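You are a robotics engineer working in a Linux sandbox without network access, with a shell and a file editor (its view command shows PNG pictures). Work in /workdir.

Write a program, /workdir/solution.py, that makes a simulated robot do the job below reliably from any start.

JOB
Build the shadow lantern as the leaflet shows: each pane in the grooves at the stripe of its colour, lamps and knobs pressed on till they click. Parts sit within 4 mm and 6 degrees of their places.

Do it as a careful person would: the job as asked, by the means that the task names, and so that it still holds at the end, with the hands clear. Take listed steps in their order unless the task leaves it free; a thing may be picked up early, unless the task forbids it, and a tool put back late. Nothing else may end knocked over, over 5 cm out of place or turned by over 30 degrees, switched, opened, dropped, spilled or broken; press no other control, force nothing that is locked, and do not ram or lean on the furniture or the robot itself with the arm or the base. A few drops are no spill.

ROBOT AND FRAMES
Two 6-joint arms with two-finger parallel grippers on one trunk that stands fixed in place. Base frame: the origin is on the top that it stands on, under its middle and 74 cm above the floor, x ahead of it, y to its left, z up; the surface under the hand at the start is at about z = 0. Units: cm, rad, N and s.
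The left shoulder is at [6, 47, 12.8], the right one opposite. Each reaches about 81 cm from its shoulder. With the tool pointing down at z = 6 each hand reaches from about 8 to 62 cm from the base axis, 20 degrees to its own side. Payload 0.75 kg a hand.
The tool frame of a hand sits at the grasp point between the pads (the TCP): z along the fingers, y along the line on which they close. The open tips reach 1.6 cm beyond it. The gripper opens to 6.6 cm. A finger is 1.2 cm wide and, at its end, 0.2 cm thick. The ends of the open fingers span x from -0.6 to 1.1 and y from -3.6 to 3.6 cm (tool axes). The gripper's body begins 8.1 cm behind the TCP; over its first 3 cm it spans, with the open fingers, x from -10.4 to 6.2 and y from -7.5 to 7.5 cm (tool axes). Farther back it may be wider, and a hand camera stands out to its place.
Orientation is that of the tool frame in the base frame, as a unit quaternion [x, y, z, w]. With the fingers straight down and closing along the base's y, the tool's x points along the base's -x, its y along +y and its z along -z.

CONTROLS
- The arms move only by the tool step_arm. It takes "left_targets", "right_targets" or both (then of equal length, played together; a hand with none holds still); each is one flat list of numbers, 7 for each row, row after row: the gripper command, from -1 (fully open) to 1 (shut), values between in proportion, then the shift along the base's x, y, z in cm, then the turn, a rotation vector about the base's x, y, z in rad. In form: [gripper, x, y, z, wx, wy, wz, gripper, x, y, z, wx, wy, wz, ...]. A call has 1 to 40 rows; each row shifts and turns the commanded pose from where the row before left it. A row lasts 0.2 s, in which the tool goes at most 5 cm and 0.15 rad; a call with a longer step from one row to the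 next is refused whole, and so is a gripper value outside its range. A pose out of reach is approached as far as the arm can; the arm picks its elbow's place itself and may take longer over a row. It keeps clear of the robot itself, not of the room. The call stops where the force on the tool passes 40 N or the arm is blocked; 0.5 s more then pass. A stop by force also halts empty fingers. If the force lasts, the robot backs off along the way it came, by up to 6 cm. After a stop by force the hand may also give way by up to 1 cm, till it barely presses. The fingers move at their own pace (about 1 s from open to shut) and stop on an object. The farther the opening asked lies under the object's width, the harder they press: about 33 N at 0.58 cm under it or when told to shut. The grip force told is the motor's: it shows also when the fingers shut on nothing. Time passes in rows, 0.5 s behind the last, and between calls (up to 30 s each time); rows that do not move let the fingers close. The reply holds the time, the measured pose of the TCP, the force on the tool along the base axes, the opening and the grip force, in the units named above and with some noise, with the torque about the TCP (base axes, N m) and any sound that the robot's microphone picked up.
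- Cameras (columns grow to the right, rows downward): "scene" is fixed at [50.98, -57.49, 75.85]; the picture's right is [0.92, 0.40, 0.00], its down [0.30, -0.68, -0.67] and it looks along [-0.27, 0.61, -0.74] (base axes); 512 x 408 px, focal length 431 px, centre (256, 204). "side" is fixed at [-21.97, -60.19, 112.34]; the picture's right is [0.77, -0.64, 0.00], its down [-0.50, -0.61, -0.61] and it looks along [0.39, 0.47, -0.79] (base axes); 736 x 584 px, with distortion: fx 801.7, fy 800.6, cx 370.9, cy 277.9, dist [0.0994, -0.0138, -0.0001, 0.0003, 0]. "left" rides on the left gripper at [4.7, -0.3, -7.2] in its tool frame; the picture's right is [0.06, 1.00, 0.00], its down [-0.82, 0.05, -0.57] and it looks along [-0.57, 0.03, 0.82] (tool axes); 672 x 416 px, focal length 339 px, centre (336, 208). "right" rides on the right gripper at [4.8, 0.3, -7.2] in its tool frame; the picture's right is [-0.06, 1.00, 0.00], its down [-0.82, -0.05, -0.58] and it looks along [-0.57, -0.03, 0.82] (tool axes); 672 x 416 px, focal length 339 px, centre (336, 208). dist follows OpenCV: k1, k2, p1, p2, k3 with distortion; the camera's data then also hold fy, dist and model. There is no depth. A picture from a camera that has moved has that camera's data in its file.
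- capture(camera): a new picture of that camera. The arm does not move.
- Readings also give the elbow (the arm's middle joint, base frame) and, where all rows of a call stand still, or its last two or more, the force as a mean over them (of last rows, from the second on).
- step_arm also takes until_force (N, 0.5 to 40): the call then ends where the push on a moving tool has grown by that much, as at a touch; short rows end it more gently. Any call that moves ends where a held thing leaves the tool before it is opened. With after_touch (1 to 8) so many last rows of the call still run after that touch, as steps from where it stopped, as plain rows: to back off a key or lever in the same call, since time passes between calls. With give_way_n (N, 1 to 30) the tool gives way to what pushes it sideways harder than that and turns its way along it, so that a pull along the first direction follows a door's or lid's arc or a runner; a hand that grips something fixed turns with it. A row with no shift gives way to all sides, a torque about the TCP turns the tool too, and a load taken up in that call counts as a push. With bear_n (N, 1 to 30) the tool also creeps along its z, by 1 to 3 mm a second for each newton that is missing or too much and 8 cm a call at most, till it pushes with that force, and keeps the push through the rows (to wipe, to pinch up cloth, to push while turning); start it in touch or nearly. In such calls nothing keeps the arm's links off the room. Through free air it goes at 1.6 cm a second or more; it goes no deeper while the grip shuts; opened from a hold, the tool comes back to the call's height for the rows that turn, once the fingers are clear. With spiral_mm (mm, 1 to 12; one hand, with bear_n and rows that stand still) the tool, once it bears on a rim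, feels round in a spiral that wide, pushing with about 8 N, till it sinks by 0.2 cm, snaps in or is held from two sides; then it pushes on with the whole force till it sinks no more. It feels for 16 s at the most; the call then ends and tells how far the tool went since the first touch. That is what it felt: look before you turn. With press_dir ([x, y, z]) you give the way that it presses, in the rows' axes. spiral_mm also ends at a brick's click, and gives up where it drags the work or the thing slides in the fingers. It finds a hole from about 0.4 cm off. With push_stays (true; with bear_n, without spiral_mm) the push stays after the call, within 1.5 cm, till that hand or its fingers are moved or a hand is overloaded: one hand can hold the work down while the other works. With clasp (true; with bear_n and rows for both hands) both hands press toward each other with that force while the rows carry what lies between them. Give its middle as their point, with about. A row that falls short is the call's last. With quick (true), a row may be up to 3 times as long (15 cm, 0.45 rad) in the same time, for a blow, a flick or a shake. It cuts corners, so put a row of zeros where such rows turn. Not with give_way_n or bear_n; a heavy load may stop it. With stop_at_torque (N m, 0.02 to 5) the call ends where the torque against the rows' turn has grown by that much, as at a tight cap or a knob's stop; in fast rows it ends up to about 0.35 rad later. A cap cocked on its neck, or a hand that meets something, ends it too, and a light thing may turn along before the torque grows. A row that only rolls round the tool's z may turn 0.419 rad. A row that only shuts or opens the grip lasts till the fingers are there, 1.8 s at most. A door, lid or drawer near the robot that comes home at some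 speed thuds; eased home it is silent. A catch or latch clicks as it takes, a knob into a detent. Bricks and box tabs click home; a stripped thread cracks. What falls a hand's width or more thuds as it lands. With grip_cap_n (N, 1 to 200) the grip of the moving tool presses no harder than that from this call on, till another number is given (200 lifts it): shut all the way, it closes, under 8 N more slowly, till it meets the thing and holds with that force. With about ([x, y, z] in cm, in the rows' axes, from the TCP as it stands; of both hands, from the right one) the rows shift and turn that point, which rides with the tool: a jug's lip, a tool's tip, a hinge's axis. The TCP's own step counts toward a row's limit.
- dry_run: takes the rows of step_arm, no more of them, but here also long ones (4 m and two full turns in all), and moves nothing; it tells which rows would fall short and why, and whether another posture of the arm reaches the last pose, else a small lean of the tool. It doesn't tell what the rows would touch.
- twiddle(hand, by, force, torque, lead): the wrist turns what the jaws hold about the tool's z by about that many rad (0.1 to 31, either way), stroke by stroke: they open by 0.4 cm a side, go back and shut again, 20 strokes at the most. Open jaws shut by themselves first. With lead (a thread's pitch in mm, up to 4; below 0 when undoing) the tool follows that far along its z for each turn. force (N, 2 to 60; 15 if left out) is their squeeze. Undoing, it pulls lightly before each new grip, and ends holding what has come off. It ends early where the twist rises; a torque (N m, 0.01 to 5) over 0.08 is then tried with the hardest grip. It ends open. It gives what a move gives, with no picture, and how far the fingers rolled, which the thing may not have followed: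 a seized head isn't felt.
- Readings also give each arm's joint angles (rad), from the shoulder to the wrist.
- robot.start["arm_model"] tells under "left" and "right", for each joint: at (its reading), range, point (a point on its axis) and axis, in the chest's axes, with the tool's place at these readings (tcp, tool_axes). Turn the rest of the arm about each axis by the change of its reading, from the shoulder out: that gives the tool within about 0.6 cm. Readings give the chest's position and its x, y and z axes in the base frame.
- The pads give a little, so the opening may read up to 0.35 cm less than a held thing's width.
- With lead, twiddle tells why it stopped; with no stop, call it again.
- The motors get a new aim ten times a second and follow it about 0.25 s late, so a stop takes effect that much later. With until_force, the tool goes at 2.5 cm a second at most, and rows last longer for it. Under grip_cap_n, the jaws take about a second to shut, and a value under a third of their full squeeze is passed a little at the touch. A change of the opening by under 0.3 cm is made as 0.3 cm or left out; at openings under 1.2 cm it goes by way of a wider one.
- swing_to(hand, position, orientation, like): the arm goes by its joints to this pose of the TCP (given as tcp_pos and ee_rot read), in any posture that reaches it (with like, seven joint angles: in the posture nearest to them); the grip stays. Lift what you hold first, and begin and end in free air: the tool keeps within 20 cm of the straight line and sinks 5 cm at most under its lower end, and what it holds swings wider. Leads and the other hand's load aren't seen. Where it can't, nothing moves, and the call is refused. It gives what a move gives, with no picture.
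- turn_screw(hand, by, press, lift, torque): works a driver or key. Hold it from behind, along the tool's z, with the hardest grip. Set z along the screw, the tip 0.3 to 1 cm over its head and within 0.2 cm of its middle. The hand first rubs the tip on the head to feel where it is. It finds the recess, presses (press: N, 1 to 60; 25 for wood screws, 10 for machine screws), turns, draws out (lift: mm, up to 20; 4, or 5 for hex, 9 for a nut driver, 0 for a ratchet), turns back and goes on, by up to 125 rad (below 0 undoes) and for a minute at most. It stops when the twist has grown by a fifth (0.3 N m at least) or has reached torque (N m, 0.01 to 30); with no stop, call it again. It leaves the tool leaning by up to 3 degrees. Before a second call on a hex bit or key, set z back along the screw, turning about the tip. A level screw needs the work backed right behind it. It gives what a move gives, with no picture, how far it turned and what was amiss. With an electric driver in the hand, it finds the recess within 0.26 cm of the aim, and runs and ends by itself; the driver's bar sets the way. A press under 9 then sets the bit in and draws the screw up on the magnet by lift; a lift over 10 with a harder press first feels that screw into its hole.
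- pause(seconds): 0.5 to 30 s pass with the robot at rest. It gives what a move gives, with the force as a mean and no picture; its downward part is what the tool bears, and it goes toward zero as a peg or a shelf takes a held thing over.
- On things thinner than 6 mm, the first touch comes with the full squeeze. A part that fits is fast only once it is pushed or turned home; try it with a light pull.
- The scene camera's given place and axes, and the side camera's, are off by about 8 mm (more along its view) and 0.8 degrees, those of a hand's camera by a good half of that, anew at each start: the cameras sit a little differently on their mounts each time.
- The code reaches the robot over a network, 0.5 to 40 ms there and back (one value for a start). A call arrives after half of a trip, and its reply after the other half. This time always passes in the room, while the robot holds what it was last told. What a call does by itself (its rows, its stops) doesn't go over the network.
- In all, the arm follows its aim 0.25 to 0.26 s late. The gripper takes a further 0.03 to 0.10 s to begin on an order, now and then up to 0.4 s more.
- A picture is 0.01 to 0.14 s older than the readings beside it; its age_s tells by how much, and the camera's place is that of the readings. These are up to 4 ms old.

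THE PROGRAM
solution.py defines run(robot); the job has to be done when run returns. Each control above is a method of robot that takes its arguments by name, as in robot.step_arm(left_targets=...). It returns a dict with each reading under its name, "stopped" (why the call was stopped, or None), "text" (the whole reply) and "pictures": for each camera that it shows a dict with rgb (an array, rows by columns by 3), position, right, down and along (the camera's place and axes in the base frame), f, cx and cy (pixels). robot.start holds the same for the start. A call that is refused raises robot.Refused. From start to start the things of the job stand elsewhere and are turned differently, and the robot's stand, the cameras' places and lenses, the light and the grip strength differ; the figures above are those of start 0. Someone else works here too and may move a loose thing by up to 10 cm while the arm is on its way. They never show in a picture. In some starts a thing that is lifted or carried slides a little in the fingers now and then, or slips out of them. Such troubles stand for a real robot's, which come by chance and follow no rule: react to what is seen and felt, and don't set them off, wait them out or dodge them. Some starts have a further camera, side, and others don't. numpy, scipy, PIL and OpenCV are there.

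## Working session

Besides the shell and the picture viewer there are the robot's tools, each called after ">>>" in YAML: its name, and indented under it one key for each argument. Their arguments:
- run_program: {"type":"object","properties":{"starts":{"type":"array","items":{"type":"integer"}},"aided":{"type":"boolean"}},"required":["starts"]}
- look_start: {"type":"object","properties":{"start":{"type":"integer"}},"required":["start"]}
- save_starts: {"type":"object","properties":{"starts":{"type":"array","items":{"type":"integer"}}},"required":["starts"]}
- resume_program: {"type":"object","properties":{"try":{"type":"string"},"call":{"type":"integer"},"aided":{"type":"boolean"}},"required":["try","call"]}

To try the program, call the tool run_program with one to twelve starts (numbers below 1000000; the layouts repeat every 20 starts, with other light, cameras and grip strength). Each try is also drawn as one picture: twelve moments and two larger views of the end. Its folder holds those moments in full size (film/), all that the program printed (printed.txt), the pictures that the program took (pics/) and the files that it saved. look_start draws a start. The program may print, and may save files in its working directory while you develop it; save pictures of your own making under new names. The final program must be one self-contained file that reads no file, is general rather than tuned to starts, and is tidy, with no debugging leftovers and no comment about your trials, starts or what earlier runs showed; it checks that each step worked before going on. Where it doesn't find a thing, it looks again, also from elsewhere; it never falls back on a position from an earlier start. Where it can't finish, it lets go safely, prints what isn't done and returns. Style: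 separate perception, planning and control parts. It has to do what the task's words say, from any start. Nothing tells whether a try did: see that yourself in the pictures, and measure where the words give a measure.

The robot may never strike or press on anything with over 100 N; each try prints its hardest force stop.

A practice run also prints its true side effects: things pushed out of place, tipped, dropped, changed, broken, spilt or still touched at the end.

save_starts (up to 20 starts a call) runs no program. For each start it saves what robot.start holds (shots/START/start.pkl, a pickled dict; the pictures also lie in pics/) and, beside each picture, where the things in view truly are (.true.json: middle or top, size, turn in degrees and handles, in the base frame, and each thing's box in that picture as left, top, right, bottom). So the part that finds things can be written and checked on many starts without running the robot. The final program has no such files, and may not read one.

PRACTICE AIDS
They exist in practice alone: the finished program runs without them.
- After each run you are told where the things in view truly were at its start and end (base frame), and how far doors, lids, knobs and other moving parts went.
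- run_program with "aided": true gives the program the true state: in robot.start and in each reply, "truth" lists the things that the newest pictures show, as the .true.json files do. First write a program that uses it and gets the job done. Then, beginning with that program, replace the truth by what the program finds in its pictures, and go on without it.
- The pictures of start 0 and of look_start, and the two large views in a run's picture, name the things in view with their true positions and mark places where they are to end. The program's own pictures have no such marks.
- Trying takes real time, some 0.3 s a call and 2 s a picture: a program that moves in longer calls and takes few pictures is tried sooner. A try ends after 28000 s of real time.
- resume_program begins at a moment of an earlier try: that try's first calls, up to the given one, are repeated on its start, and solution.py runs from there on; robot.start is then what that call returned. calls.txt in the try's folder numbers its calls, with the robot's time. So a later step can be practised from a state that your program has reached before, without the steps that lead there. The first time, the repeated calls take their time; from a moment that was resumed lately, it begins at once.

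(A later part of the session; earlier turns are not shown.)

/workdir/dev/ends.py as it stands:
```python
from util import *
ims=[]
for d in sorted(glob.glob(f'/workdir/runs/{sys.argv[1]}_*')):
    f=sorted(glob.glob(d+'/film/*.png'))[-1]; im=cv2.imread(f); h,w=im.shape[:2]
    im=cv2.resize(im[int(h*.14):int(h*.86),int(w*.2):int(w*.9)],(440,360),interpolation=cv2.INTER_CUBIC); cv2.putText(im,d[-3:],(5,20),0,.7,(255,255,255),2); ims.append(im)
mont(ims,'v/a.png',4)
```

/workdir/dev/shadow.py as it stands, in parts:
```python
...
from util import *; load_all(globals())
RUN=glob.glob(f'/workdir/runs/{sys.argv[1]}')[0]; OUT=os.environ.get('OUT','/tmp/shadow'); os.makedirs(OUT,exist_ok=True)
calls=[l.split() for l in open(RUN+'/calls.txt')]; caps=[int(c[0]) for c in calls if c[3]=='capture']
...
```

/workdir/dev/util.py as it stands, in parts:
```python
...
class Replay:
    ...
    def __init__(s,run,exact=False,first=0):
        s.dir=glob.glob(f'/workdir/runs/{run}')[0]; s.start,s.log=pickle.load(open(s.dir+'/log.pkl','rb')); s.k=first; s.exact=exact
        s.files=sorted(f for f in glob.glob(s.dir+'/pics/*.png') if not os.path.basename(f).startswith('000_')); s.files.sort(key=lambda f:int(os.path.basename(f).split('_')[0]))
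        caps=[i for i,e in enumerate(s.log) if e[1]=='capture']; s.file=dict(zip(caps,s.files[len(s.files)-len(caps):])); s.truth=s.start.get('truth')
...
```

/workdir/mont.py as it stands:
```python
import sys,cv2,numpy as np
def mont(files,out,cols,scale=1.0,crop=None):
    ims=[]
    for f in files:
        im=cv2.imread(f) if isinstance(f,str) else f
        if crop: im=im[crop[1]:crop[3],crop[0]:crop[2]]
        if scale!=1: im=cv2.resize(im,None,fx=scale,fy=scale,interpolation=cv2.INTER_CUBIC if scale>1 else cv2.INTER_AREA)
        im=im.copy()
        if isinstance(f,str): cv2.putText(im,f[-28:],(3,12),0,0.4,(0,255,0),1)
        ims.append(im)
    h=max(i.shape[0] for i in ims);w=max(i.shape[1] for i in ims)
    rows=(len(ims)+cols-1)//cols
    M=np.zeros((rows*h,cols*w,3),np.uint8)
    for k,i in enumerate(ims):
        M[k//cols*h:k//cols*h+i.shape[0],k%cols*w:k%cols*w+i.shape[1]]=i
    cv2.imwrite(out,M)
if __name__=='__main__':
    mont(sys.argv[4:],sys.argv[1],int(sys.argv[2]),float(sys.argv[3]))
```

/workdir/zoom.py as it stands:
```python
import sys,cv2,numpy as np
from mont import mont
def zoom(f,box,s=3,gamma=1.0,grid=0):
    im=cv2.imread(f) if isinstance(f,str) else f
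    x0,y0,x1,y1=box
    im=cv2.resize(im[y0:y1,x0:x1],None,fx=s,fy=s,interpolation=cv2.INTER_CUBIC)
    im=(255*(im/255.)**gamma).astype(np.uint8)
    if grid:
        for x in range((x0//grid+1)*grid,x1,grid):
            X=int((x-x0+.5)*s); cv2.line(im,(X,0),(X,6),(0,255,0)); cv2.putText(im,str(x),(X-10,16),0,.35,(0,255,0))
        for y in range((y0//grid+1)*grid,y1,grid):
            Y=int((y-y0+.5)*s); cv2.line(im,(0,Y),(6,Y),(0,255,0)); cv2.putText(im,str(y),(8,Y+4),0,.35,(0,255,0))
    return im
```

```bash
cd /workdir; dev/p dev/final.py | grep -vE '^(undefined . top|undefined (side|ring|lean) top|unused local)'; cmp solution.py old/final_d.py && echo same; echo "--- leftovers:"; grep -nE 'DBG|ALT|truth|open\(|pickle|CALLS|mark\(|extra\(|trial run|earlier|start [0-9]' solution.py; echo "--- prints:"; grep -n 'print(' solution.py; echo "--- comments:"; grep -nE '#' solution.py | grep -v '=====' | cut -c1-150 | tail -60; md5sum solution.py
```

```text
2404 lines
long lines 0
same
--- leftovers:
--- prints:
2247:            print(f"Setback: {setback}.")
2385:                print(f"Setback: {setback}.")
2397:            print(f"Not finished: {setback}. Still to be seated: {', '.join(left)}.")
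2399:            print("The lantern is built.")
--- comments:
435:# Perception 3: one joint belief about all poses, corrected by the edges in pictures
438:JUMP_STRAIN = 15  # the chi-square beyond which a correction speaks for a jump
594:    BIAS = np.array([0.35, 0.15, 0.15])  # px, common to all points: across the edges, rightward, downward
829:# The kit: how each kind of part rests, is held and is seated
832:TRAY = 0.4  # the height of the trays' floors
840:    period: float        # the turn that leaves it the same; 0 for a round part
841:    rest: float          # the height of its foot as the kit comes
842:    lift: float = 0      # how far it must rise to come free
843:    width: float = 0     # between the pads
844:    pinches: tuple = ()  # (x, y, z, azimuth) of the points where it may be held
845:    tip: float = 0       # the height of the point that finds the seat
846:    entry: float = 0     # how far over its seat it first meets the rim
847:    clear: float = 0     # how far over its seat it may come in from the side
848:    perch: float = 1.1   # how far over the rim it is measured, clear of all that stands beside its way in
850:    soft: bool = False   # it gives in the grip
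851:    press: float = 0     # the most that its click may take, in N
852:    host: object = None  # the kind of part that it is set on, if not the base
853:    span: float = 0      # from its axis to the points that must find the seat
918:# The leaflet's steps in their order: each lists kinds of parts with their seats on the base.
940:    filler: Shape  # what any of its parts looks like
957:# Kinematics: the arm as its motors read it, and as it truly stands
962:STRAIGHT = np.arctan2(UPPER_ARM[0], UPPER_ARM[2])  # the elbow's reading when the arm is stretched out
963:# The swing stops short, so that the right arm can always fold back past the cabinet.
966:LEEWAY = 0.14  # how far a move may go past the range that plans keep to
969:PAD_GIVE = 0.12  # how much narrower than a softly held thing the opening reads
971:# How far each link may truly lie from its nominal place, shoulder to tool: cm, then rad.
976:WANDER = 0.15  # the share of these errors that is new after a travel of one radian
1110:# Perception 4: the scene, and finding things in it
1116:SLIDE = np.array([0.3, 0.02, 0.4, 0.004, 0.06, 0.004])  # how far a part may slide between the pads
1117:SHOVE = spread(0.5, 0.05, 0.3, 2.5)                     # how far a touch may move what stands free
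1118:SLIP = spread(0.4, 0.4, 2.5, 2.5)                       # how far a part may sit beside its slot or seat
1119:TUMBLE = spread(0.8, 0.2, 2, 12)                        # how far a fallen part may lie from a guess
1120:ROUGH = spread(0.5, 0.06, 0.3, 2)                       # how well a sweep places what stands as the kit comes
1121:BASE_DOUBT = spread(1.0, 0.06, 0.3, 4)                  # the same before the arms' errors are known
1125:SEEN = 0.55   # the share of a thing's edges that must be found where it is expected
1126:CLEAR = 0.63  # where it is searched for
1127:SURE = 0.7    # and where many poses of it are tried
1402:# Planning: free space, routes, viewpoints and grasps
1405:PINCH = np.array([0.35, 0, 1.0])  # the middle of the pads in the tool's frame
1406:ROOM = 1.6                        # the gap kept on the way
1407:HUBS = ((25, 22, 28, 0.9), (30, 35, 27, 0.4), (24, 8, 33, 1.1), (22, 25, 38, 0.9))  # x, y, z, azimuth, left arm
1412:CABINET = Solid(list(itertools.product((12.5, 90), (-100, -56.5), (0, 90))))  # past the table's right end
1532:    turn: float       # about the part's axis: the side from which it is taken
1533:    pinch: np.ndarray  # the pads' middle and the tool's axes, in the part's frame so turned
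1534:    seat: np.ndarray   # on the base, turned to suit the arm
1535:    lift: float        # how far the part must rise to come free
1537:    taken: tuple = ()  # the arm's posture at the grasp, and the part's pose in the tool's frame just before
1538:    views: list = field(default_factory=list)  # the other arm's postures from which it has been measured
1676:# Control 1: moving soft, sticky joints
1693:    DRIFT = np.array([0.006, 0.018, 0.012, 0.008, 0.01, 0.01])   # of the sag, with the arm's travel
1694:    STIFFNESS = np.array([100, 265, 290, 55, 110, 20]) * 100.0   # N cm / rad
1695:    CROOK = np.array([0, -0.24, 0.4, 0, 0, 0])  # a straight elbow bends the right way only if the hand folds with it
1804:# Control 2: looking around
1807:# Viewpoints as (swing, tilt, distance); the swing is outward for positive values.
1809:TRAY_VIEWS = {  # each with its target
1965:# Control 3: taking a part and seating it
1968:PECKS = (4, 6, 10)  # how often a part is lowered after each measurement from new sides
2060:        astray = {} if plan.arm in arms else plan.arm.doubts(3)  # from outside, an arm's error looks like a slide
2228:            self.presume_seated(plan)  # so that the next look, from elsewhere, judges afresh
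2233:# The job: the leaflet's steps, and what to do after a setback
b71ca1ec48bcb2ba1fc961d3568d798c  solution.py
```

>>> run_program:
  starts: [1040,1041,1042,1043,1044,1045,1046,1047,1048,1049]
  aided: false

```text
start 1040: the program ran to its end; ended at 1445 s after 718 calls; force stops 0; side effects: none; picture: runs/060_start1040/film.png
truly, at the start (base frame, cm): lantern base middle [31.1, -4.4, 1.9], turned 171.0 degrees; bamboo spindle middle [37.0, -34.5, 7.2], turned -90.0 degrees; picture drum middle [28.0, -34.5, 3.9], turned -90.0 degrees; vane wheel middle [19.0, -33.5, 1.7], turned -90.0 degrees; lantern post middle [39.5, 25.0, 8.2], turned -90.0 degrees; lantern post middle [39.5, 20.0, 8.2], turned -90.0 degrees; lantern post middle [39.5, 15.0, 8.2], turned -90.0 degrees; lantern post middle [39.5, 10.0, 8.2], turned -90.0 degrees; red lantern pane middle [24.9, -23.0, 6.1], turned -90.0 degrees; yellow lantern pane middle [29.9, -23.0, 6.1], turned -90.0 degrees; red lantern pane middle [34.9, -23.0, 6.1], turned -90.0 degrees; yellow lantern pane middle [39.9, -23.0, 6.1], turned -90.0 degrees; lantern top frame middle [24.5, 12.8, 1.6], turned -90.0 degrees; little lamp middle [18.0, -19.0, 1.8], turned -90.0 degrees; little lamp middle [18.0, -23.5, 1.8], turned -90.0 degrees; gold knob middle [18.5, 26.0, 1.7], turned -90.0 degrees
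truly, at the end (base frame, cm): lantern base middle [31.0, -4.6, 1.9], turned 171.0 degrees; bamboo spindle middle [31.0, -4.6, 7.1], turned -36.0 degrees; picture drum middle [31.0, -4.6, 8.5], turned -58.0 degrees; vane wheel middle [31.0, -4.5, 12.5], turned 1.0 degrees; lantern post middle [25.4, -8.6, 8.1], turned 171.0 degrees; lantern post middle [26.9, 1.0, 8.1], turned 172.0 degrees; lantern post middle [36.6, -0.5, 8.1], turned -99.0 degrees; lantern post middle [35.1, -10.2, 8.1], turned 171.0 degrees; red lantern pane middle [31.8, 0.3, 7.8], turned 171.0 degrees; yellow lantern pane middle [35.8, -5.4, 7.8], turned -99.0 degrees; red lantern pane middle [30.3, -9.4, 7.8], turned 171.0 degrees; yellow lantern pane middle [26.2, -3.8, 7.8], turned -99.0 degrees; lantern top frame middle [31.0, -4.6, 13.8], turned -99.0 degrees; little lamp middle [29.3, -4.3, 4.2], turned -78.0 degrees; little lamp middle [32.8, -4.8, 4.2], turned -58.0 degrees; gold knob middle [26.9, 1.1, 15.5], turned -99.0 degrees
The lantern is built.

start 1041: the program ran to its end; ended at 1392 s after 698 calls; force stops 0; side effects: none; picture: runs/060_start1041/film.png
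truly, at the start (base frame, cm): lantern base middle [19.8, -4.7, 1.9], turned -4.0 degrees; bamboo spindle middle [37.0, -34.5, 7.2], turned -90.0 degrees; picture drum middle [28.0, -34.5, 3.9], turned -90.0 degrees; vane wheel middle [19.0, -33.5, 1.7], turned -90.0 degrees; lantern post middle [39.5, 25.0, 8.2], turned -90.0 degrees; lantern post middle [39.5, 20.0, 8.2], turned -90.0 degrees; lantern post middle [39.5, 15.0, 8.2], turned -90.0 degrees; lantern post middle [39.5, 10.0, 8.2], turned -90.0 degrees; red lantern pane middle [24.9, -23.0, 6.1], turned -90.0 degrees; yellow lantern pane middle [29.9, -23.0, 6.1], turned -90.0 degrees; red lantern pane middle [34.9, -23.0, 6.1], turned -90.0 degrees; yellow lantern pane middle [39.9, -23.0, 6.1], turned -90.0 degrees; lantern top frame middle [24.5, 12.8, 1.6], turned -90.0 degrees; little lamp middle [18.0, -19.0, 1.8], turned -90.0 degrees; little lamp middle [18.0, -23.5, 1.8], turned -90.0 degrees; gold knob middle [18.5, 26.0, 1.7], turned -90.0 degrees
truly, at the end (base frame, cm): lantern base middle [19.8, -4.8, 1.9], turned -4.0 degrees; bamboo spindle middle [19.8, -4.8, 7.1], turned -32.0 degrees; picture drum middle [19.8, -4.8, 8.5], turned -34.0 degrees; vane wheel middle [19.8, -4.8, 12.5], turned -14.0 degrees; lantern post middle [24.4, -10.0, 8.1], turned 176.0 degrees; lantern post middle [15.3, 0.3, 8.1], turned 176.0 degrees; lantern post middle [25.0, -0.3, 8.1], turned -94.0 degrees; lantern post middle [14.6, -9.4, 8.1], turned -94.0 degrees; red lantern pane middle [20.2, 0.1, 7.8], turned 176.0 degrees; yellow lantern pane middle [24.7, -5.2, 7.8], turned -93.0 degrees; red lantern pane middle [19.5, -9.7, 7.8], turned 176.0 degrees; yellow lantern pane middle [14.9, -4.6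, 7.8], turned -94.0 degrees; lantern top frame middle [19.8, -4.9, 13.8], turned -4.0 degrees; little lamp middle [21.5, -5.0, 4.2], turned -53.0 degrees; little lamp middle [18.1, -4.7, 4.2], turned -73.0 degrees; gold knob middle [14.6, -9.4, 15.5], turned -133.0 degrees
The lantern is built.

start 1042: the program ran to its end; ended at 1425 s after 733 calls; force stops 0; side effects: none; picture: runs/060_start1042/film.png
truly, at the start (base frame, cm): lantern base middle [25.2, -3.9, 1.9], turned -95.0 degrees; bamboo spindle middle [37.0, -34.5, 7.2], turned -90.0 degrees; picture drum middle [28.0, -34.5, 3.9], turned -90.0 degrees; vane wheel middle [19.0, -33.5, 1.7], turned -90.0 degrees; lantern post middle [39.5, 25.0, 8.2], turned -90.0 degrees; lantern post middle [39.5, 20.0, 8.2], turned -90.0 degrees; lantern post middle [39.5, 15.0, 8.2], turned -90.0 degrees; lantern post middle [39.5, 10.0, 8.2], turned -90.0 degrees; red lantern pane middle [24.9, -23.0, 6.1], turned -90.0 degrees; yellow lantern pane middle [29.9, -23.0, 6.1], turned -90.0 degrees; red lantern pane middle [34.9, -23.0, 6.1], turned -90.0 degrees; yellow lantern pane middle [39.9, -23.0, 6.1], turned -90.0 degrees; lantern top frame middle [24.5, 12.8, 1.6], turned -90.0 degrees; little lamp middle [18.0, -19.0, 1.8], turned -90.0 degrees; little lamp middle [18.0, -23.5, 1.8], turned -90.0 degrees; gold knob middle [18.5, 26.0, 1.7], turned -90.0 degrees
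truly, at the end (base frame, cm): lantern base middle [25.2, -3.9, 1.9], turned -95.0 degrees; bamboo spindle middle [25.2, -3.9, 7.1], turned -43.0 degrees; picture drum middle [25.2, -3.9, 8.5], turned -45.0 degrees; vane wheel middle [25.2, -3.9, 12.5], turned -105.0 degrees; lantern post middle [29.7, -9.2, 8.1], turned 175.0 degrees; lantern post middle [20.8, 1.4, 8.1], turned 175.0 degrees; lantern post middle [30.6, 0.6, 8.1], turned -95.0 degrees; lantern post middle [19.9, -8.3, 8.1], turned -95.0 degrees; red lantern pane middle [30.2, -4.4, 7.8], turned -95.0 degrees; yellow lantern pane middle [25.7, 1.0, 7.8], turned 175.0 degrees; red lantern pane middle [20.3, -3.5, 7.8], turned -95.0 degrees; yellow lantern pane middle [24.8, -8.7, 7.8], turned 175.0 degrees; lantern top frame middle [25.2, -3.9, 13.8], turned -5.0 degrees; little lamp middle [25.1, -5.6, 4.2], turned -46.0 degrees; little lamp middle [25.4, -2.1, 4.2], turned -45.0 degrees; gold knob middle [20.8, 1.3, 15.5], turned -105.0 degrees
The lantern is built.

start 1043: the program ran to its end; ended at 1508 s after 753 calls; force stops 0; side effects: none; picture: runs/060_start1043/film.png
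truly, at the start (base frame, cm): lantern base middle [36.1, -0.7, 1.9], turned 0.0 degrees; bamboo spindle middle [41.7, -31.2, 7.2], turned -91.0 degrees; picture drum middle [32.7, -31.1, 3.9], turned -91.0 degrees; vane wheel middle [23.7, -30.0, 1.7], turned -91.0 degrees; lantern post middle [44.5, 30.0, 8.2], turned -90.0 degrees; lantern post middle [44.5, 25.0, 8.2], turned -90.0 degrees; lantern post middle [44.5, 20.0, 8.2], turned -90.0 degrees; lantern post middle [44.5, 15.0, 8.2], turned -90.0 degrees; red lantern pane middle [29.8, -19.6, 6.1], turned -91.0 degrees; yellow lantern pane middle [34.8, -19.6, 6.1], turned -91.0 degrees; red lantern pane middle [39.8, -19.7, 6.1], turned -91.0 degrees; yellow lantern pane middle [44.8, -19.7, 6.1], turned -91.0 degrees; lantern top frame middle [29.5, 17.8, 1.6], turned -90.0 degrees; little lamp middle [22.9, -15.5, 1.8], turned -91.0 degrees; little lamp middle [22.9, -20.0, 1.8], turned -91.0 degrees; gold knob middle [23.5, 31.0, 1.7], turned -90.0 degrees
truly, at the end (base frame, cm): lantern base middle [36.0, -0.8, 1.9], turned 0.0 degrees; bamboo spindle middle [36.0, -0.8, 7.1], turned -57.0 degrees; picture drum middle [36.1, -0.8, 8.5], turned -70.0 degrees; vane wheel middle [36.1, -0.8, 12.5], turned -90.0 degrees; lantern post middle [41.0, -5.7, 8.1], turned -180.0 degrees; lantern post middle [31.1, -5.7, 8.1], turned 180.0 degrees; lantern post middle [40.9, 4.1, 8.1], turned -180.0 degrees; lantern post middle [31.1, 4.1, 8.1], turned -180.0 degrees; red lantern pane middle [36.1, 4.1, 7.8], turned -180.0 degrees; yellow lantern pane middle [31.2, -0.8, 7.8], turned -90.0 degrees; red lantern pane middle [36.1, -5.6, 7.8], turned -180.0 degrees; yellow lantern pane middle [41.0, -0.8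, 7.8], turned -90.0 degrees; lantern top frame middle [36.0, -0.8, 13.8], turned -90.0 degrees; little lamp middle [34.3, -0.8, 4.2], turned 170.0 degrees; little lamp middle [37.8, -0.8, 4.2], turned -51.0 degrees; gold knob middle [31.1, -5.7, 15.5], turned -130.0 degrees
Setback: the left arm was stopped (stopped in row 7 (left hand): the held thing left the tool; the commanded pose is now the measured one).
The lantern is built.

start 1044: the program ran to its end; ended at 1440 s after 704 calls; force stops 0; side effects: none; picture: runs/060_start1044/film.png
truly, at the start (base frame, cm): lantern base middle [19.1, -6.3, 1.9], turned -92.0 degrees; bamboo spindle middle [37.0, -34.5, 7.2], turned -90.0 degrees; picture drum middle [28.0, -34.5, 3.9], turned -90.0 degrees; vane wheel middle [19.0, -33.5, 1.7], turned -90.0 degrees; lantern post middle [39.5, 25.0, 8.2], turned -90.0 degrees; lantern post middle [39.5, 20.0, 8.2], turned -90.0 degrees; lantern post middle [39.5, 15.0, 8.2], turned -90.0 degrees; lantern post middle [39.5, 10.0, 8.2], turned -90.0 degrees; red lantern pane middle [24.9, -23.0, 6.1], turned -90.0 degrees; yellow lantern pane middle [29.9, -23.0, 6.1], turned -90.0 degrees; red lantern pane middle [34.9, -23.0, 6.1], turned -90.0 degrees; yellow lantern pane middle [39.9, -23.0, 6.1], turned -90.0 degrees; lantern top frame middle [24.5, 12.8, 1.6], turned -90.0 degrees; little lamp middle [18.0, -19.0, 1.8], turned -90.0 degrees; little lamp middle [18.0, -23.5, 1.8], turned -90.0 degrees; gold knob middle [18.5, 26.0, 1.7], turned -90.0 degrees
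truly, at the end (base frame, cm): lantern base middle [19.1, -6.3, 1.9], turned -92.0 degrees; bamboo spindle middle [19.2, -6.3, 7.1], turned -41.0 degrees; picture drum middle [19.2, -6.4, 8.5], turned -61.0 degrees; vane wheel middle [19.2, -6.4, 12.5], turned -101.0 degrees; lantern post middle [23.9, -11.5, 8.1], turned 178.0 degrees; lantern post middle [14.4, -1.3, 8.1], turned 178.0 degrees; lantern post middle [24.2, -1.7, 8.1], turned -92.0 degrees; lantern post middle [14.0, -11.1, 8.1], turned -92.0 degrees; red lantern pane middle [24.1, -6.6, 7.8], turned -92.0 degrees; yellow lantern pane middle [19.3, -1.4, 7.8], turned 178.0 degrees; red lantern pane middle [14.3, -6.2, 7.8], turned -92.0 degrees; yellow lantern pane middle [19.0, -11.3, 7.8], turned 178.0 degrees; lantern top frame middle [19.1, -6.4, 13.8], turned -92.0 degrees; little lamp middle [19.2, -4.6, 4.2], turned -41.0 degrees; little lamp middle [19.1, -8.1, 4.2], turned -41.0 degrees; gold knob middle [14.4, -1.3, 15.5], turned -100.0 degrees
The lantern is built.

start 1045: the program ran to its end; ended at 1415 s after 687 calls; force stops 0; side effects: none; picture: runs/060_start1045/film.png
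truly, at the start (base frame, cm): lantern base middle [20.4, -4.8, 1.9], turned -89.0 degrees; bamboo spindle middle [37.1, -34.8, 7.2], turned -89.0 degrees; picture drum middle [28.1, -35.0, 3.9], turned -89.0 degrees; vane wheel middle [19.1, -34.1, 1.7], turned -89.0 degrees; lantern post middle [39.5, 25.0, 8.2], turned -90.0 degrees; lantern post middle [39.5, 20.0, 8.2], turned -90.0 degrees; lantern post middle [39.5, 15.0, 8.2], turned -90.0 degrees; lantern post middle [39.5, 10.0, 8.2], turned -90.0 degrees; red lantern pane middle [24.8, -23.5, 6.1], turned -89.0 degrees; yellow lantern pane middle [29.8, -23.4, 6.1], turned -89.0 degrees; red lantern pane middle [34.8, -23.3, 6.1], turned -89.0 degrees; yellow lantern pane middle [39.8, -23.2, 6.1], turned -89.0 degrees; lantern top frame middle [24.5, 12.8, 1.6], turned -90.0 degrees; little lamp middle [17.8, -19.7, 1.8], turned -89.0 degrees; little lamp middle [17.9, -24.2, 1.8], turned -89.0 degrees; gold knob middle [18.5, 26.0, 1.7], turned -90.0 degrees
truly, at the end (base frame, cm): lantern base middle [20.4, -4.8, 1.9], turned -89.0 degrees; bamboo spindle middle [20.4, -4.8, 7.1], turned -36.0 degrees; picture drum middle [20.5, -4.8, 8.5], turned -58.0 degrees; vane wheel middle [20.4, -4.8, 12.5], turned 3.0 degrees; lantern post middle [25.4, -9.6, 8.1], turned -179.0 degrees; lantern post middle [15.4, 0.0, 8.1], turned -179.0 degrees; lantern post middle [25.2, 0.2, 8.1], turned -89.0 degrees; lantern post middle [15.7, -9.8, 8.1], turned -89.0 degrees; red lantern pane middle [25.3, -4.7, 7.8], turned -89.0 degrees; yellow lantern pane middle [20.3, 0.1, 7.8], turned -178.0 degrees; red lantern pane middle [15.6, -5.0, 7.8], turned -89.0 degrees; yellow lantern pane middle [20.6, -9.7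, 7.8], turned -178.0 degrees; lantern top frame middle [20.5, -4.8, 13.8], turned -89.0 degrees; little lamp middle [20.5, -6.5, 4.2], turned -38.0 degrees; little lamp middle [20.4, -3.0, 4.2], turned -38.0 degrees; gold knob middle [15.4, 0.0, 15.5], turned -98.0 degrees
The lantern is built.

start 1046: the program ran to its end; ended at 1414 s after 695 calls; force stops 0; side effects: none; picture: runs/060_start1046/film.png
truly, at the start (base frame, cm): lantern base middle [30.9, -5.6, 1.9], turned -178.0 degrees; bamboo spindle middle [42.0, -34.5, 7.2], turned -90.0 degrees; picture drum middle [33.0, -34.5, 3.9], turned -90.0 degrees; vane wheel middle [24.0, -33.5, 1.7], turned -90.0 degrees; lantern post middle [44.5, 25.0, 8.2], turned -90.0 degrees; lantern post middle [44.5, 20.0, 8.2], turned -90.0 degrees; lantern post middle [44.5, 15.0, 8.2], turned -90.0 degrees; lantern post middle [44.5, 10.0, 8.2], turned -90.0 degrees; red lantern pane middle [29.9, -23.0, 6.1], turned -90.0 degrees; yellow lantern pane middle [34.9, -23.0, 6.1], turned -90.0 degrees; red lantern pane middle [39.9, -23.0, 6.1], turned -90.0 degrees; yellow lantern pane middle [44.9, -23.0, 6.1], turned -90.0 degrees; lantern top frame middle [29.5, 12.8, 1.6], turned -90.0 degrees; little lamp middle [23.0, -19.0, 1.8], turned -90.0 degrees; little lamp middle [23.0, -23.5, 1.8], turned -90.0 degrees; gold knob middle [23.5, 26.0, 1.7], turned -90.0 degrees
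truly, at the end (base frame, cm): lantern base middle [30.9, -5.6, 1.9], turned -178.0 degrees; bamboo spindle middle [30.9, -5.6, 7.1], turned -47.0 degrees; picture drum middle [30.9, -5.5, 8.5], turned -48.0 degrees; vane wheel middle [30.9, -5.5, 12.5], turned -8.0 degrees; lantern post middle [36.0, -10.4, 8.1], turned -178.0 degrees; lantern post middle [35.7, -0.5, 8.1], turned -178.0 degrees; lantern post middle [26.2, -10.7, 8.1], turned -87.0 degrees; lantern post middle [25.8, -0.9, 8.1], turned -88.0 degrees; red lantern pane middle [30.7, -0.7, 7.8], turned -178.0 degrees; yellow lantern pane middle [35.8, -5.5, 7.8], turned -88.0 degrees; red lantern pane middle [31.2, -10.5, 7.8], turned -178.0 degrees; yellow lantern pane middle [26.1, -5.8, 7.8], turned -88.0 degrees; lantern top frame middle [31.0, -5.6, 13.8], turned 2.0 degrees; little lamp middle [29.2, -5.6, 4.2], turned -68.0 degrees; little lamp middle [32.7, -5.5, 4.2], turned -48.0 degrees; gold knob middle [25.8, -0.8, 15.5], turned -68.0 degrees
The lantern is built.

start 1047: the program ran to its end; ended at 1424 s after 715 calls; force stops 0; side effects: none; picture: runs/060_start1047/film.png
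truly, at the start (base frame, cm): lantern base middle [25.9, -4.1, 1.9], turned -85.0 degrees; bamboo spindle middle [37.0, -34.5, 7.2], turned -90.0 degrees; picture drum middle [28.0, -34.5, 3.9], turned -90.0 degrees; vane wheel middle [19.0, -33.5, 1.7], turned -90.0 degrees; lantern post middle [39.5, 25.0, 8.2], turned -90.0 degrees; lantern post middle [39.5, 20.0, 8.2], turned -90.0 degrees; lantern post middle [39.5, 15.0, 8.2], turned -90.0 degrees; lantern post middle [39.5, 10.0, 8.2], turned -90.0 degrees; red lantern pane middle [24.9, -23.0, 6.1], turned -90.0 degrees; yellow lantern pane middle [29.9, -23.0, 6.1], turned -90.0 degrees; red lantern pane middle [34.9, -23.0, 6.1], turned -90.0 degrees; yellow lantern pane middle [39.9, -23.0, 6.1], turned -90.0 degrees; lantern top frame middle [24.5, 12.8, 1.6], turned -90.0 degrees; little lamp middle [18.0, -19.0, 1.8], turned -90.0 degrees; little lamp middle [18.0, -23.5, 1.8], turned -90.0 degrees; gold knob middle [18.5, 26.0, 1.7], turned -90.0 degrees
truly, at the end (base frame, cm): lantern base middle [25.9, -4.1, 1.9], turned -85.0 degrees; bamboo spindle middle [25.9, -4.1, 7.1], turned -53.0 degrees; picture drum middle [25.9, -4.2, 8.5], turned -55.0 degrees; vane wheel middle [25.9, -4.1, 12.5], turned -16.0 degrees; lantern post middle [31.2, -8.6, 8.1], turned -175.0 degrees; lantern post middle [20.6, 0.3, 8.1], turned -175.0 degrees; lantern post middle [30.4, 1.1, 8.1], turned -85.0 degrees; lantern post middle [21.4, -9.4, 8.1], turned -85.0 degrees; red lantern pane middle [30.7, -3.7, 7.8], turned -85.0 degrees; yellow lantern pane middle [25.5, 0.7, 7.8], turned -175.0 degrees; red lantern pane middle [21.0, -4.6, 7.8], turned -85.0 degrees; yellow lantern pane middle [26.2,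 -9.0, 7.8], turned -175.0 degrees; lantern top frame middle [25.9, -4.2, 13.8], turned -85.0 degrees; little lamp middle [25.7, -2.4, 4.2], turned -35.0 degrees; little lamp middle [26.0, -5.9, 4.2], turned -36.0 degrees; gold knob middle [20.6, 0.3, 15.5], turned -96.0 degrees
The lantern is built.

start 1048: the program ran to its end; ended at 1445 s after 707 calls; force stops 0; side effects: none; picture: runs/060_start1048/film.png
truly, at the start (base frame, cm): lantern base middle [30.6, 0.2, 1.9], turned -8.0 degrees; bamboo spindle middle [42.0, -29.5, 7.2], turned -90.0 degrees; picture drum middle [33.0, -29.5, 3.9], turned -90.0 degrees; vane wheel middle [24.0, -28.5, 1.7], turned -90.0 degrees; lantern post middle [44.5, 30.0, 8.2], turned -90.0 degrees; lantern post middle [44.5, 25.0, 8.2], turned -90.0 degrees; lantern post middle [44.5, 20.0, 8.2], turned -90.0 degrees; lantern post middle [44.5, 15.0, 8.2], turned -90.0 degrees; red lantern pane middle [29.9, -18.0, 6.1], turned -90.0 degrees; yellow lantern pane middle [34.9, -18.0, 6.1], turned -90.0 degrees; red lantern pane middle [39.9, -18.0, 6.1], turned -90.0 degrees; yellow lantern pane middle [44.9, -18.0, 6.1], turned -90.0 degrees; lantern top frame middle [29.5, 17.8, 1.6], turned -90.0 degrees; little lamp middle [23.0, -14.0, 1.8], turned -90.0 degrees; little lamp middle [23.0, -18.5, 1.8], turned -90.0 degrees; gold knob middle [23.5, 31.0, 1.7], turned -90.0 degrees
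truly, at the end (base frame, cm): lantern base middle [30.6, 0.2, 1.9], turned -8.0 degrees; bamboo spindle middle [30.6, 0.2, 7.1], turned -55.0 degrees; picture drum middle [30.6, 0.1, 8.5], turned -77.0 degrees; vane wheel middle [30.7, 0.2, 12.5], turned -38.0 degrees; lantern post middle [34.8, -5.4, 8.1], turned 172.0 degrees; lantern post middle [26.4, 5.8, 8.1], turned 172.0 degrees; lantern post middle [36.2, 4.3, 8.1], turned -98.0 degrees; lantern post middle [25.1, -4.0, 8.1], turned -98.0 degrees; red lantern pane middle [31.3, 5.0, 7.8], turned -8.0 degrees; yellow lantern pane middle [35.5, -0.5, 7.8], turned -98.0 degrees; red lantern pane middle [30.0, -4.6, 7.8], turned 172.0 degrees; yellow lantern pane middle [25.7, 0.9, 7.8], turned -98.0 degrees; lantern top frame middle [30.6, 0.2, 13.8], turned -98.0 degrees; little lamp middle [32.4, 0.0, 4.2], turned -57.0 degrees; little lamp middle [28.9, 0.4, 4.2], turned -78.0 degrees; gold knob middle [34.8, -5.4, 15.5], turned -78.0 degrees
The lantern is built.

start 1049: the program ran to its end; ended at 1417 s after 697 calls; force stops 0; side effects: none; picture: runs/060_start1049/film.png
truly, at the start (base frame, cm): lantern base middle [24.5, -5.0, 1.9], turned -8.0 degrees; bamboo spindle middle [42.0, -34.5, 7.2], turned -90.0 degrees; picture drum middle [33.0, -34.5, 3.9], turned -90.0 degrees; vane wheel middle [24.0, -33.5, 1.7], turned -90.0 degrees; lantern post middle [44.5, 25.0, 8.2], turned -90.0 degrees; lantern post middle [44.5, 20.0, 8.2], turned -90.0 degrees; lantern post middle [44.5, 15.0, 8.2], turned -90.0 degrees; lantern post middle [44.5, 10.0, 8.2], turned -90.0 degrees; red lantern pane middle [29.9, -23.0, 6.1], turned -90.0 degrees; yellow lantern pane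 middle [34.9, -23.0, 6.1], turned -90.0 degrees; red lantern pane middle [39.9, -23.0, 6.1], turned -90.0 degrees; yellow lantern pane middle [44.9, -23.0, 6.1], turned -90.0 degrees; lantern top frame middle [29.5, 12.8, 1.6], turned -90.0 degrees; little lamp middle [23.0, -19.0, 1.8], turned -90.0 degrees; little lamp middle [23.0, -23.5, 1.8], turned -90.0 degrees; gold knob middle [23.5, 26.0, 1.7], turned -90.0 degrees
truly, at the end (base frame, cm): lantern base middle [24.5, -5.0, 1.9], turned -8.0 degrees; bamboo spindle middle [24.5, -5.0, 7.1], turned -35.0 degrees; picture drum middle [24.5, -5.0, 8.5], turned -37.0 degrees; vane wheel middle [24.5, -4.9, 12.5], turned 2.0 degrees; lantern post middle [28.7, -10.5, 8.1], turned 172.0 degrees; lantern post middle [19.0, -9.1, 8.1], turned 172.0 degrees; lantern post middle [30.0, -0.8, 8.1], turned -98.0 degrees; lantern post middle [20.3, 0.5, 8.1], turned 172.0 degrees; red lantern pane middle [25.1, -0.1, 7.8], turned 172.0 degrees; yellow lantern pane middle [29.4, -5.7, 7.8], turned -98.0 degrees; red lantern pane middle [23.9, -9.8, 7.8], turned 172.0 degrees; yellow lantern pane middle [19.6, -4.3, 7.8], turned -98.0 degrees; lantern top frame middle [24.5, -5.0, 13.8], turned -98.0 degrees; little lamp middle [22.8, -4.7, 4.2], turned -77.0 degrees; little lamp middle [26.2, -5.2, 4.2], turned -58.0 degrees; gold knob middle [30.0, -0.8, 15.5], turned -117.0 degrees
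The lantern is built.
```

```bash
cd /workdir; md5sum solution.py old/final_d.py; ls runs/060_start1043 runs/060_start1043/film; cat runs/060_start*/printed.txt; head -5 runs/060_start1043/calls.txt | cut -c1-250; grep -nE 'left the tool|swing_to|thud' runs/060_start1043/calls.txt | cut -c1-250; dev/p dev/ends.py 060
```

```text
b71ca1ec48bcb2ba1fc961d3568d798c  solution.py
b71ca1ec48bcb2ba1fc961d3568d798c  old/final_d.py
runs/060_start1043:
calls.txt
film
film.png
pics
printed.txt
solution.py

runs/060_start1043/film:
00_0s.png
01_44s.png
02_100s.png
03_188s.png
04_264s.png
05_372s.png
06_465s.png
07_646s.png
08_887s.png
09_1165s.png
10_1305s.png
11_1508s.png
The lantern is built.
The lantern is built.
The lantern is built.
Setback: the left arm was stopped (stopped in row 7 (left hand): the held thing left the tool; the commanded pose is now the measured one).
The lantern is built.
The lantern is built.
The lantern is built.
The lantern is built.
The lantern is built.
The lantern is built.
The lantern is built.
1 0.8 s swing_to
2 5.1 s step_arm
3 5.9 s swing_to
4 9.8 s step_arm
5 9.8 s capture
1:1 0.8 s swing_to
3:3 5.9 s swing_to
564:564 1134.2 s swing_to
```

View /workdir/v/a.png

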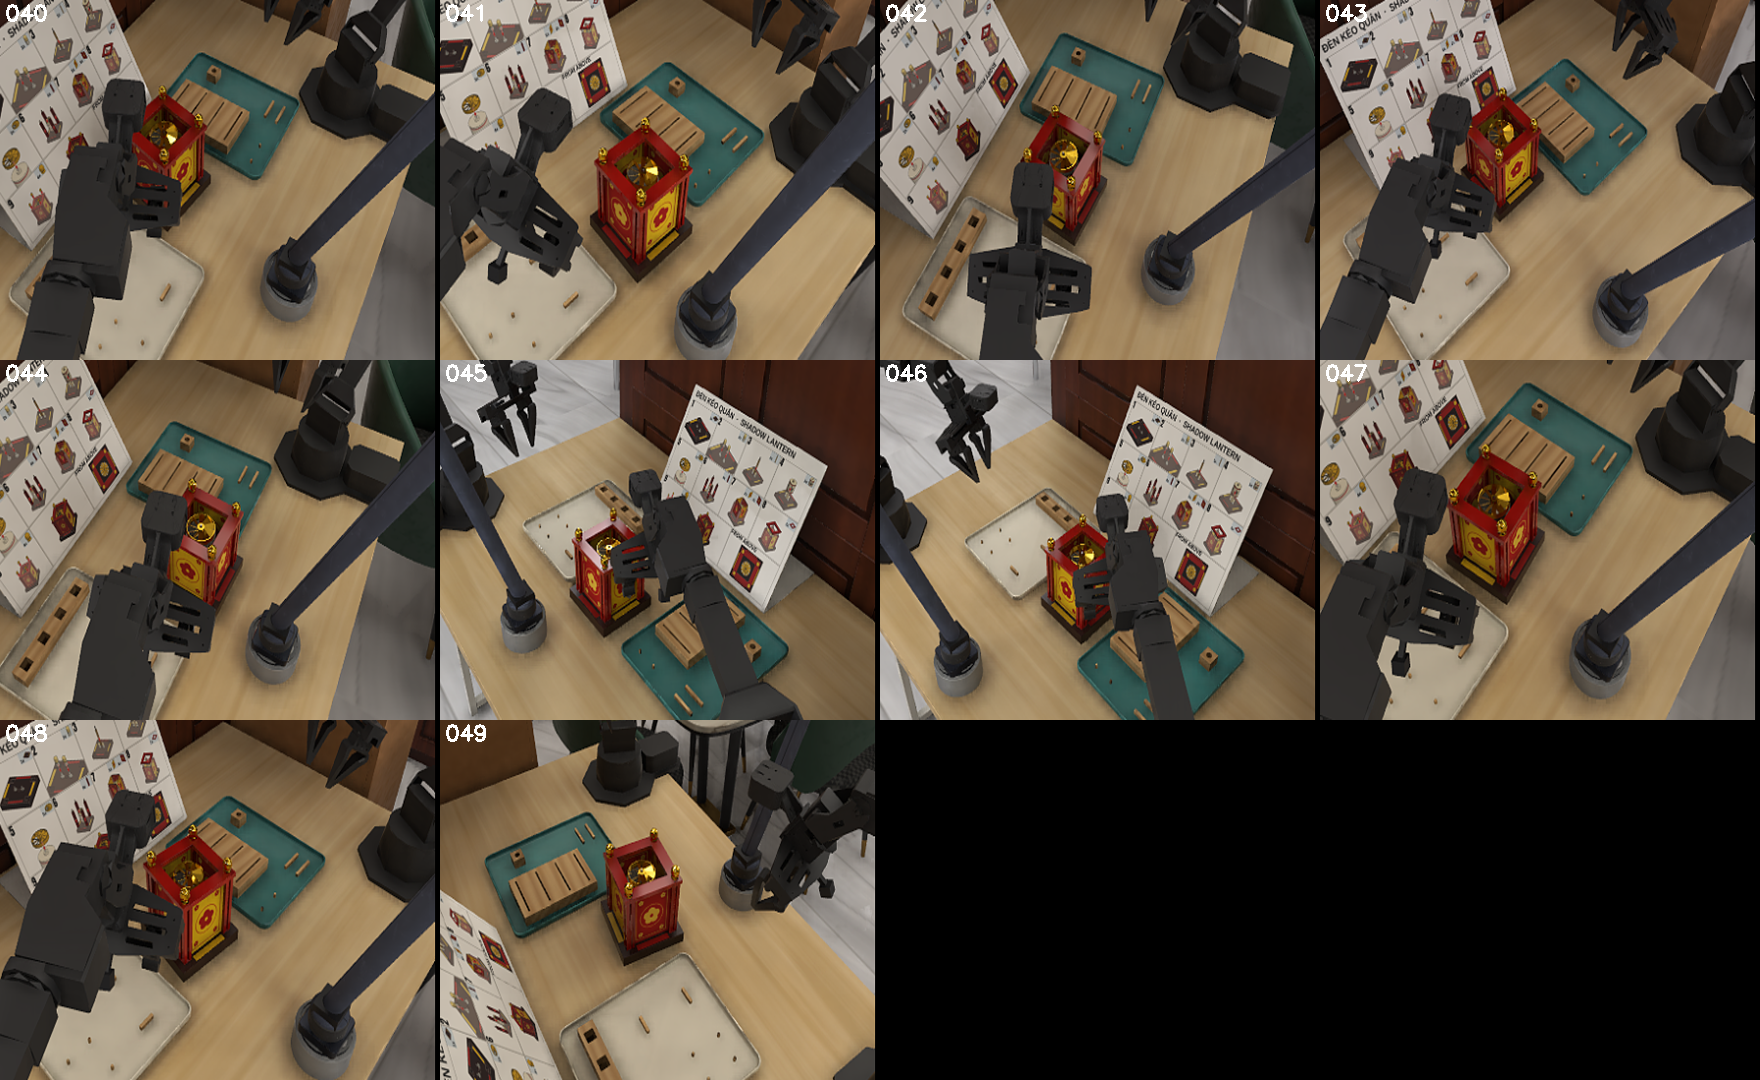

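```bash
cd /workdir; cat > dev/lastq.py <<'EOF'
from util import *
ims=[]
for d in sorted(glob.glob(f'/workdir/runs/{sys.argv[1]}_*')):
    fs=sorted(glob.glob(d+'/pics/*.png'),key=lambda f:int(os.path.basename(f).split('_')[0]))
    for cam in ('left','right'):
        f=[x for x in fs if x.endswith(cam+'.png')][-1]; im=cv2.imread(f); im=(255*(im/255.)**.75).astype(np.uint8)
        im=cv2.resize(im,(470,291),interpolation=cv2.INTER_AREA); cv2.putText(im,d[-4:]+' '+cam,(5,20),0,.6,(255,255,255),2); ims.append(im)
mont(ims,'v/a.png',4)
EOF
dev/p dev/lastq.py 060
cat > dev/slipq.py <<'EOF'
from util import *
d=glob.glob(f'/workdir/runs/{sys.argv[1]}')[0]; at=int(sys.argv[2])
calls=[l.split() for l in open(d+'/calls.txt')]; caps=[int(c[0]) for c in calls if c[-1]=='capture']
fs=sorted((f for f in glob.glob(d+'/pics/*.png') if not os.path.basename(f).startswith('000_')),key=lambda f:int(os.path.basename(f).split('_')[0]))
fs=fs[len(fs)-len(caps):]; k=int(np.searchsorted(caps,at)); ims=[]
for c,f in list(zip(caps,fs))[k-3:k+9]:
    im=cv2.resize(cv2.imread(f),(470,291),interpolation=cv2.INTER_AREA); cv2.putText(im,f'call {c} '+os.path.basename(f),(5,20),0,.6,(255,255,255),2); ims.append(im)
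mont(ims,'v/b.png',4)
EOF
dev/p dev/slipq.py 060_start1043 564; sed -n 552,570p runs/060_start1043/calls.txt
```

```text
552 1116.6 s step_arm
553 1117.8 s step_arm
554 1117.8 s capture
555 1120.3 s step_arm
556 1122.5 s step_arm
557 1123.6 s step_arm
558 1125.4 s step_arm
559 1126.9 s step_arm
560 1128.0 s step_arm
561 1130.2 s step_arm
562 1132.1 s step_arm
563 1133.5 s step_arm
564 1134.2 s swing_to
565 1137.2 s step_arm
566 1137.9 s step_arm
567 1139.0 s step_arm
568 1142.0 s step_arm
569 1142.0 s capture
570 1145.7 s step_arm
```

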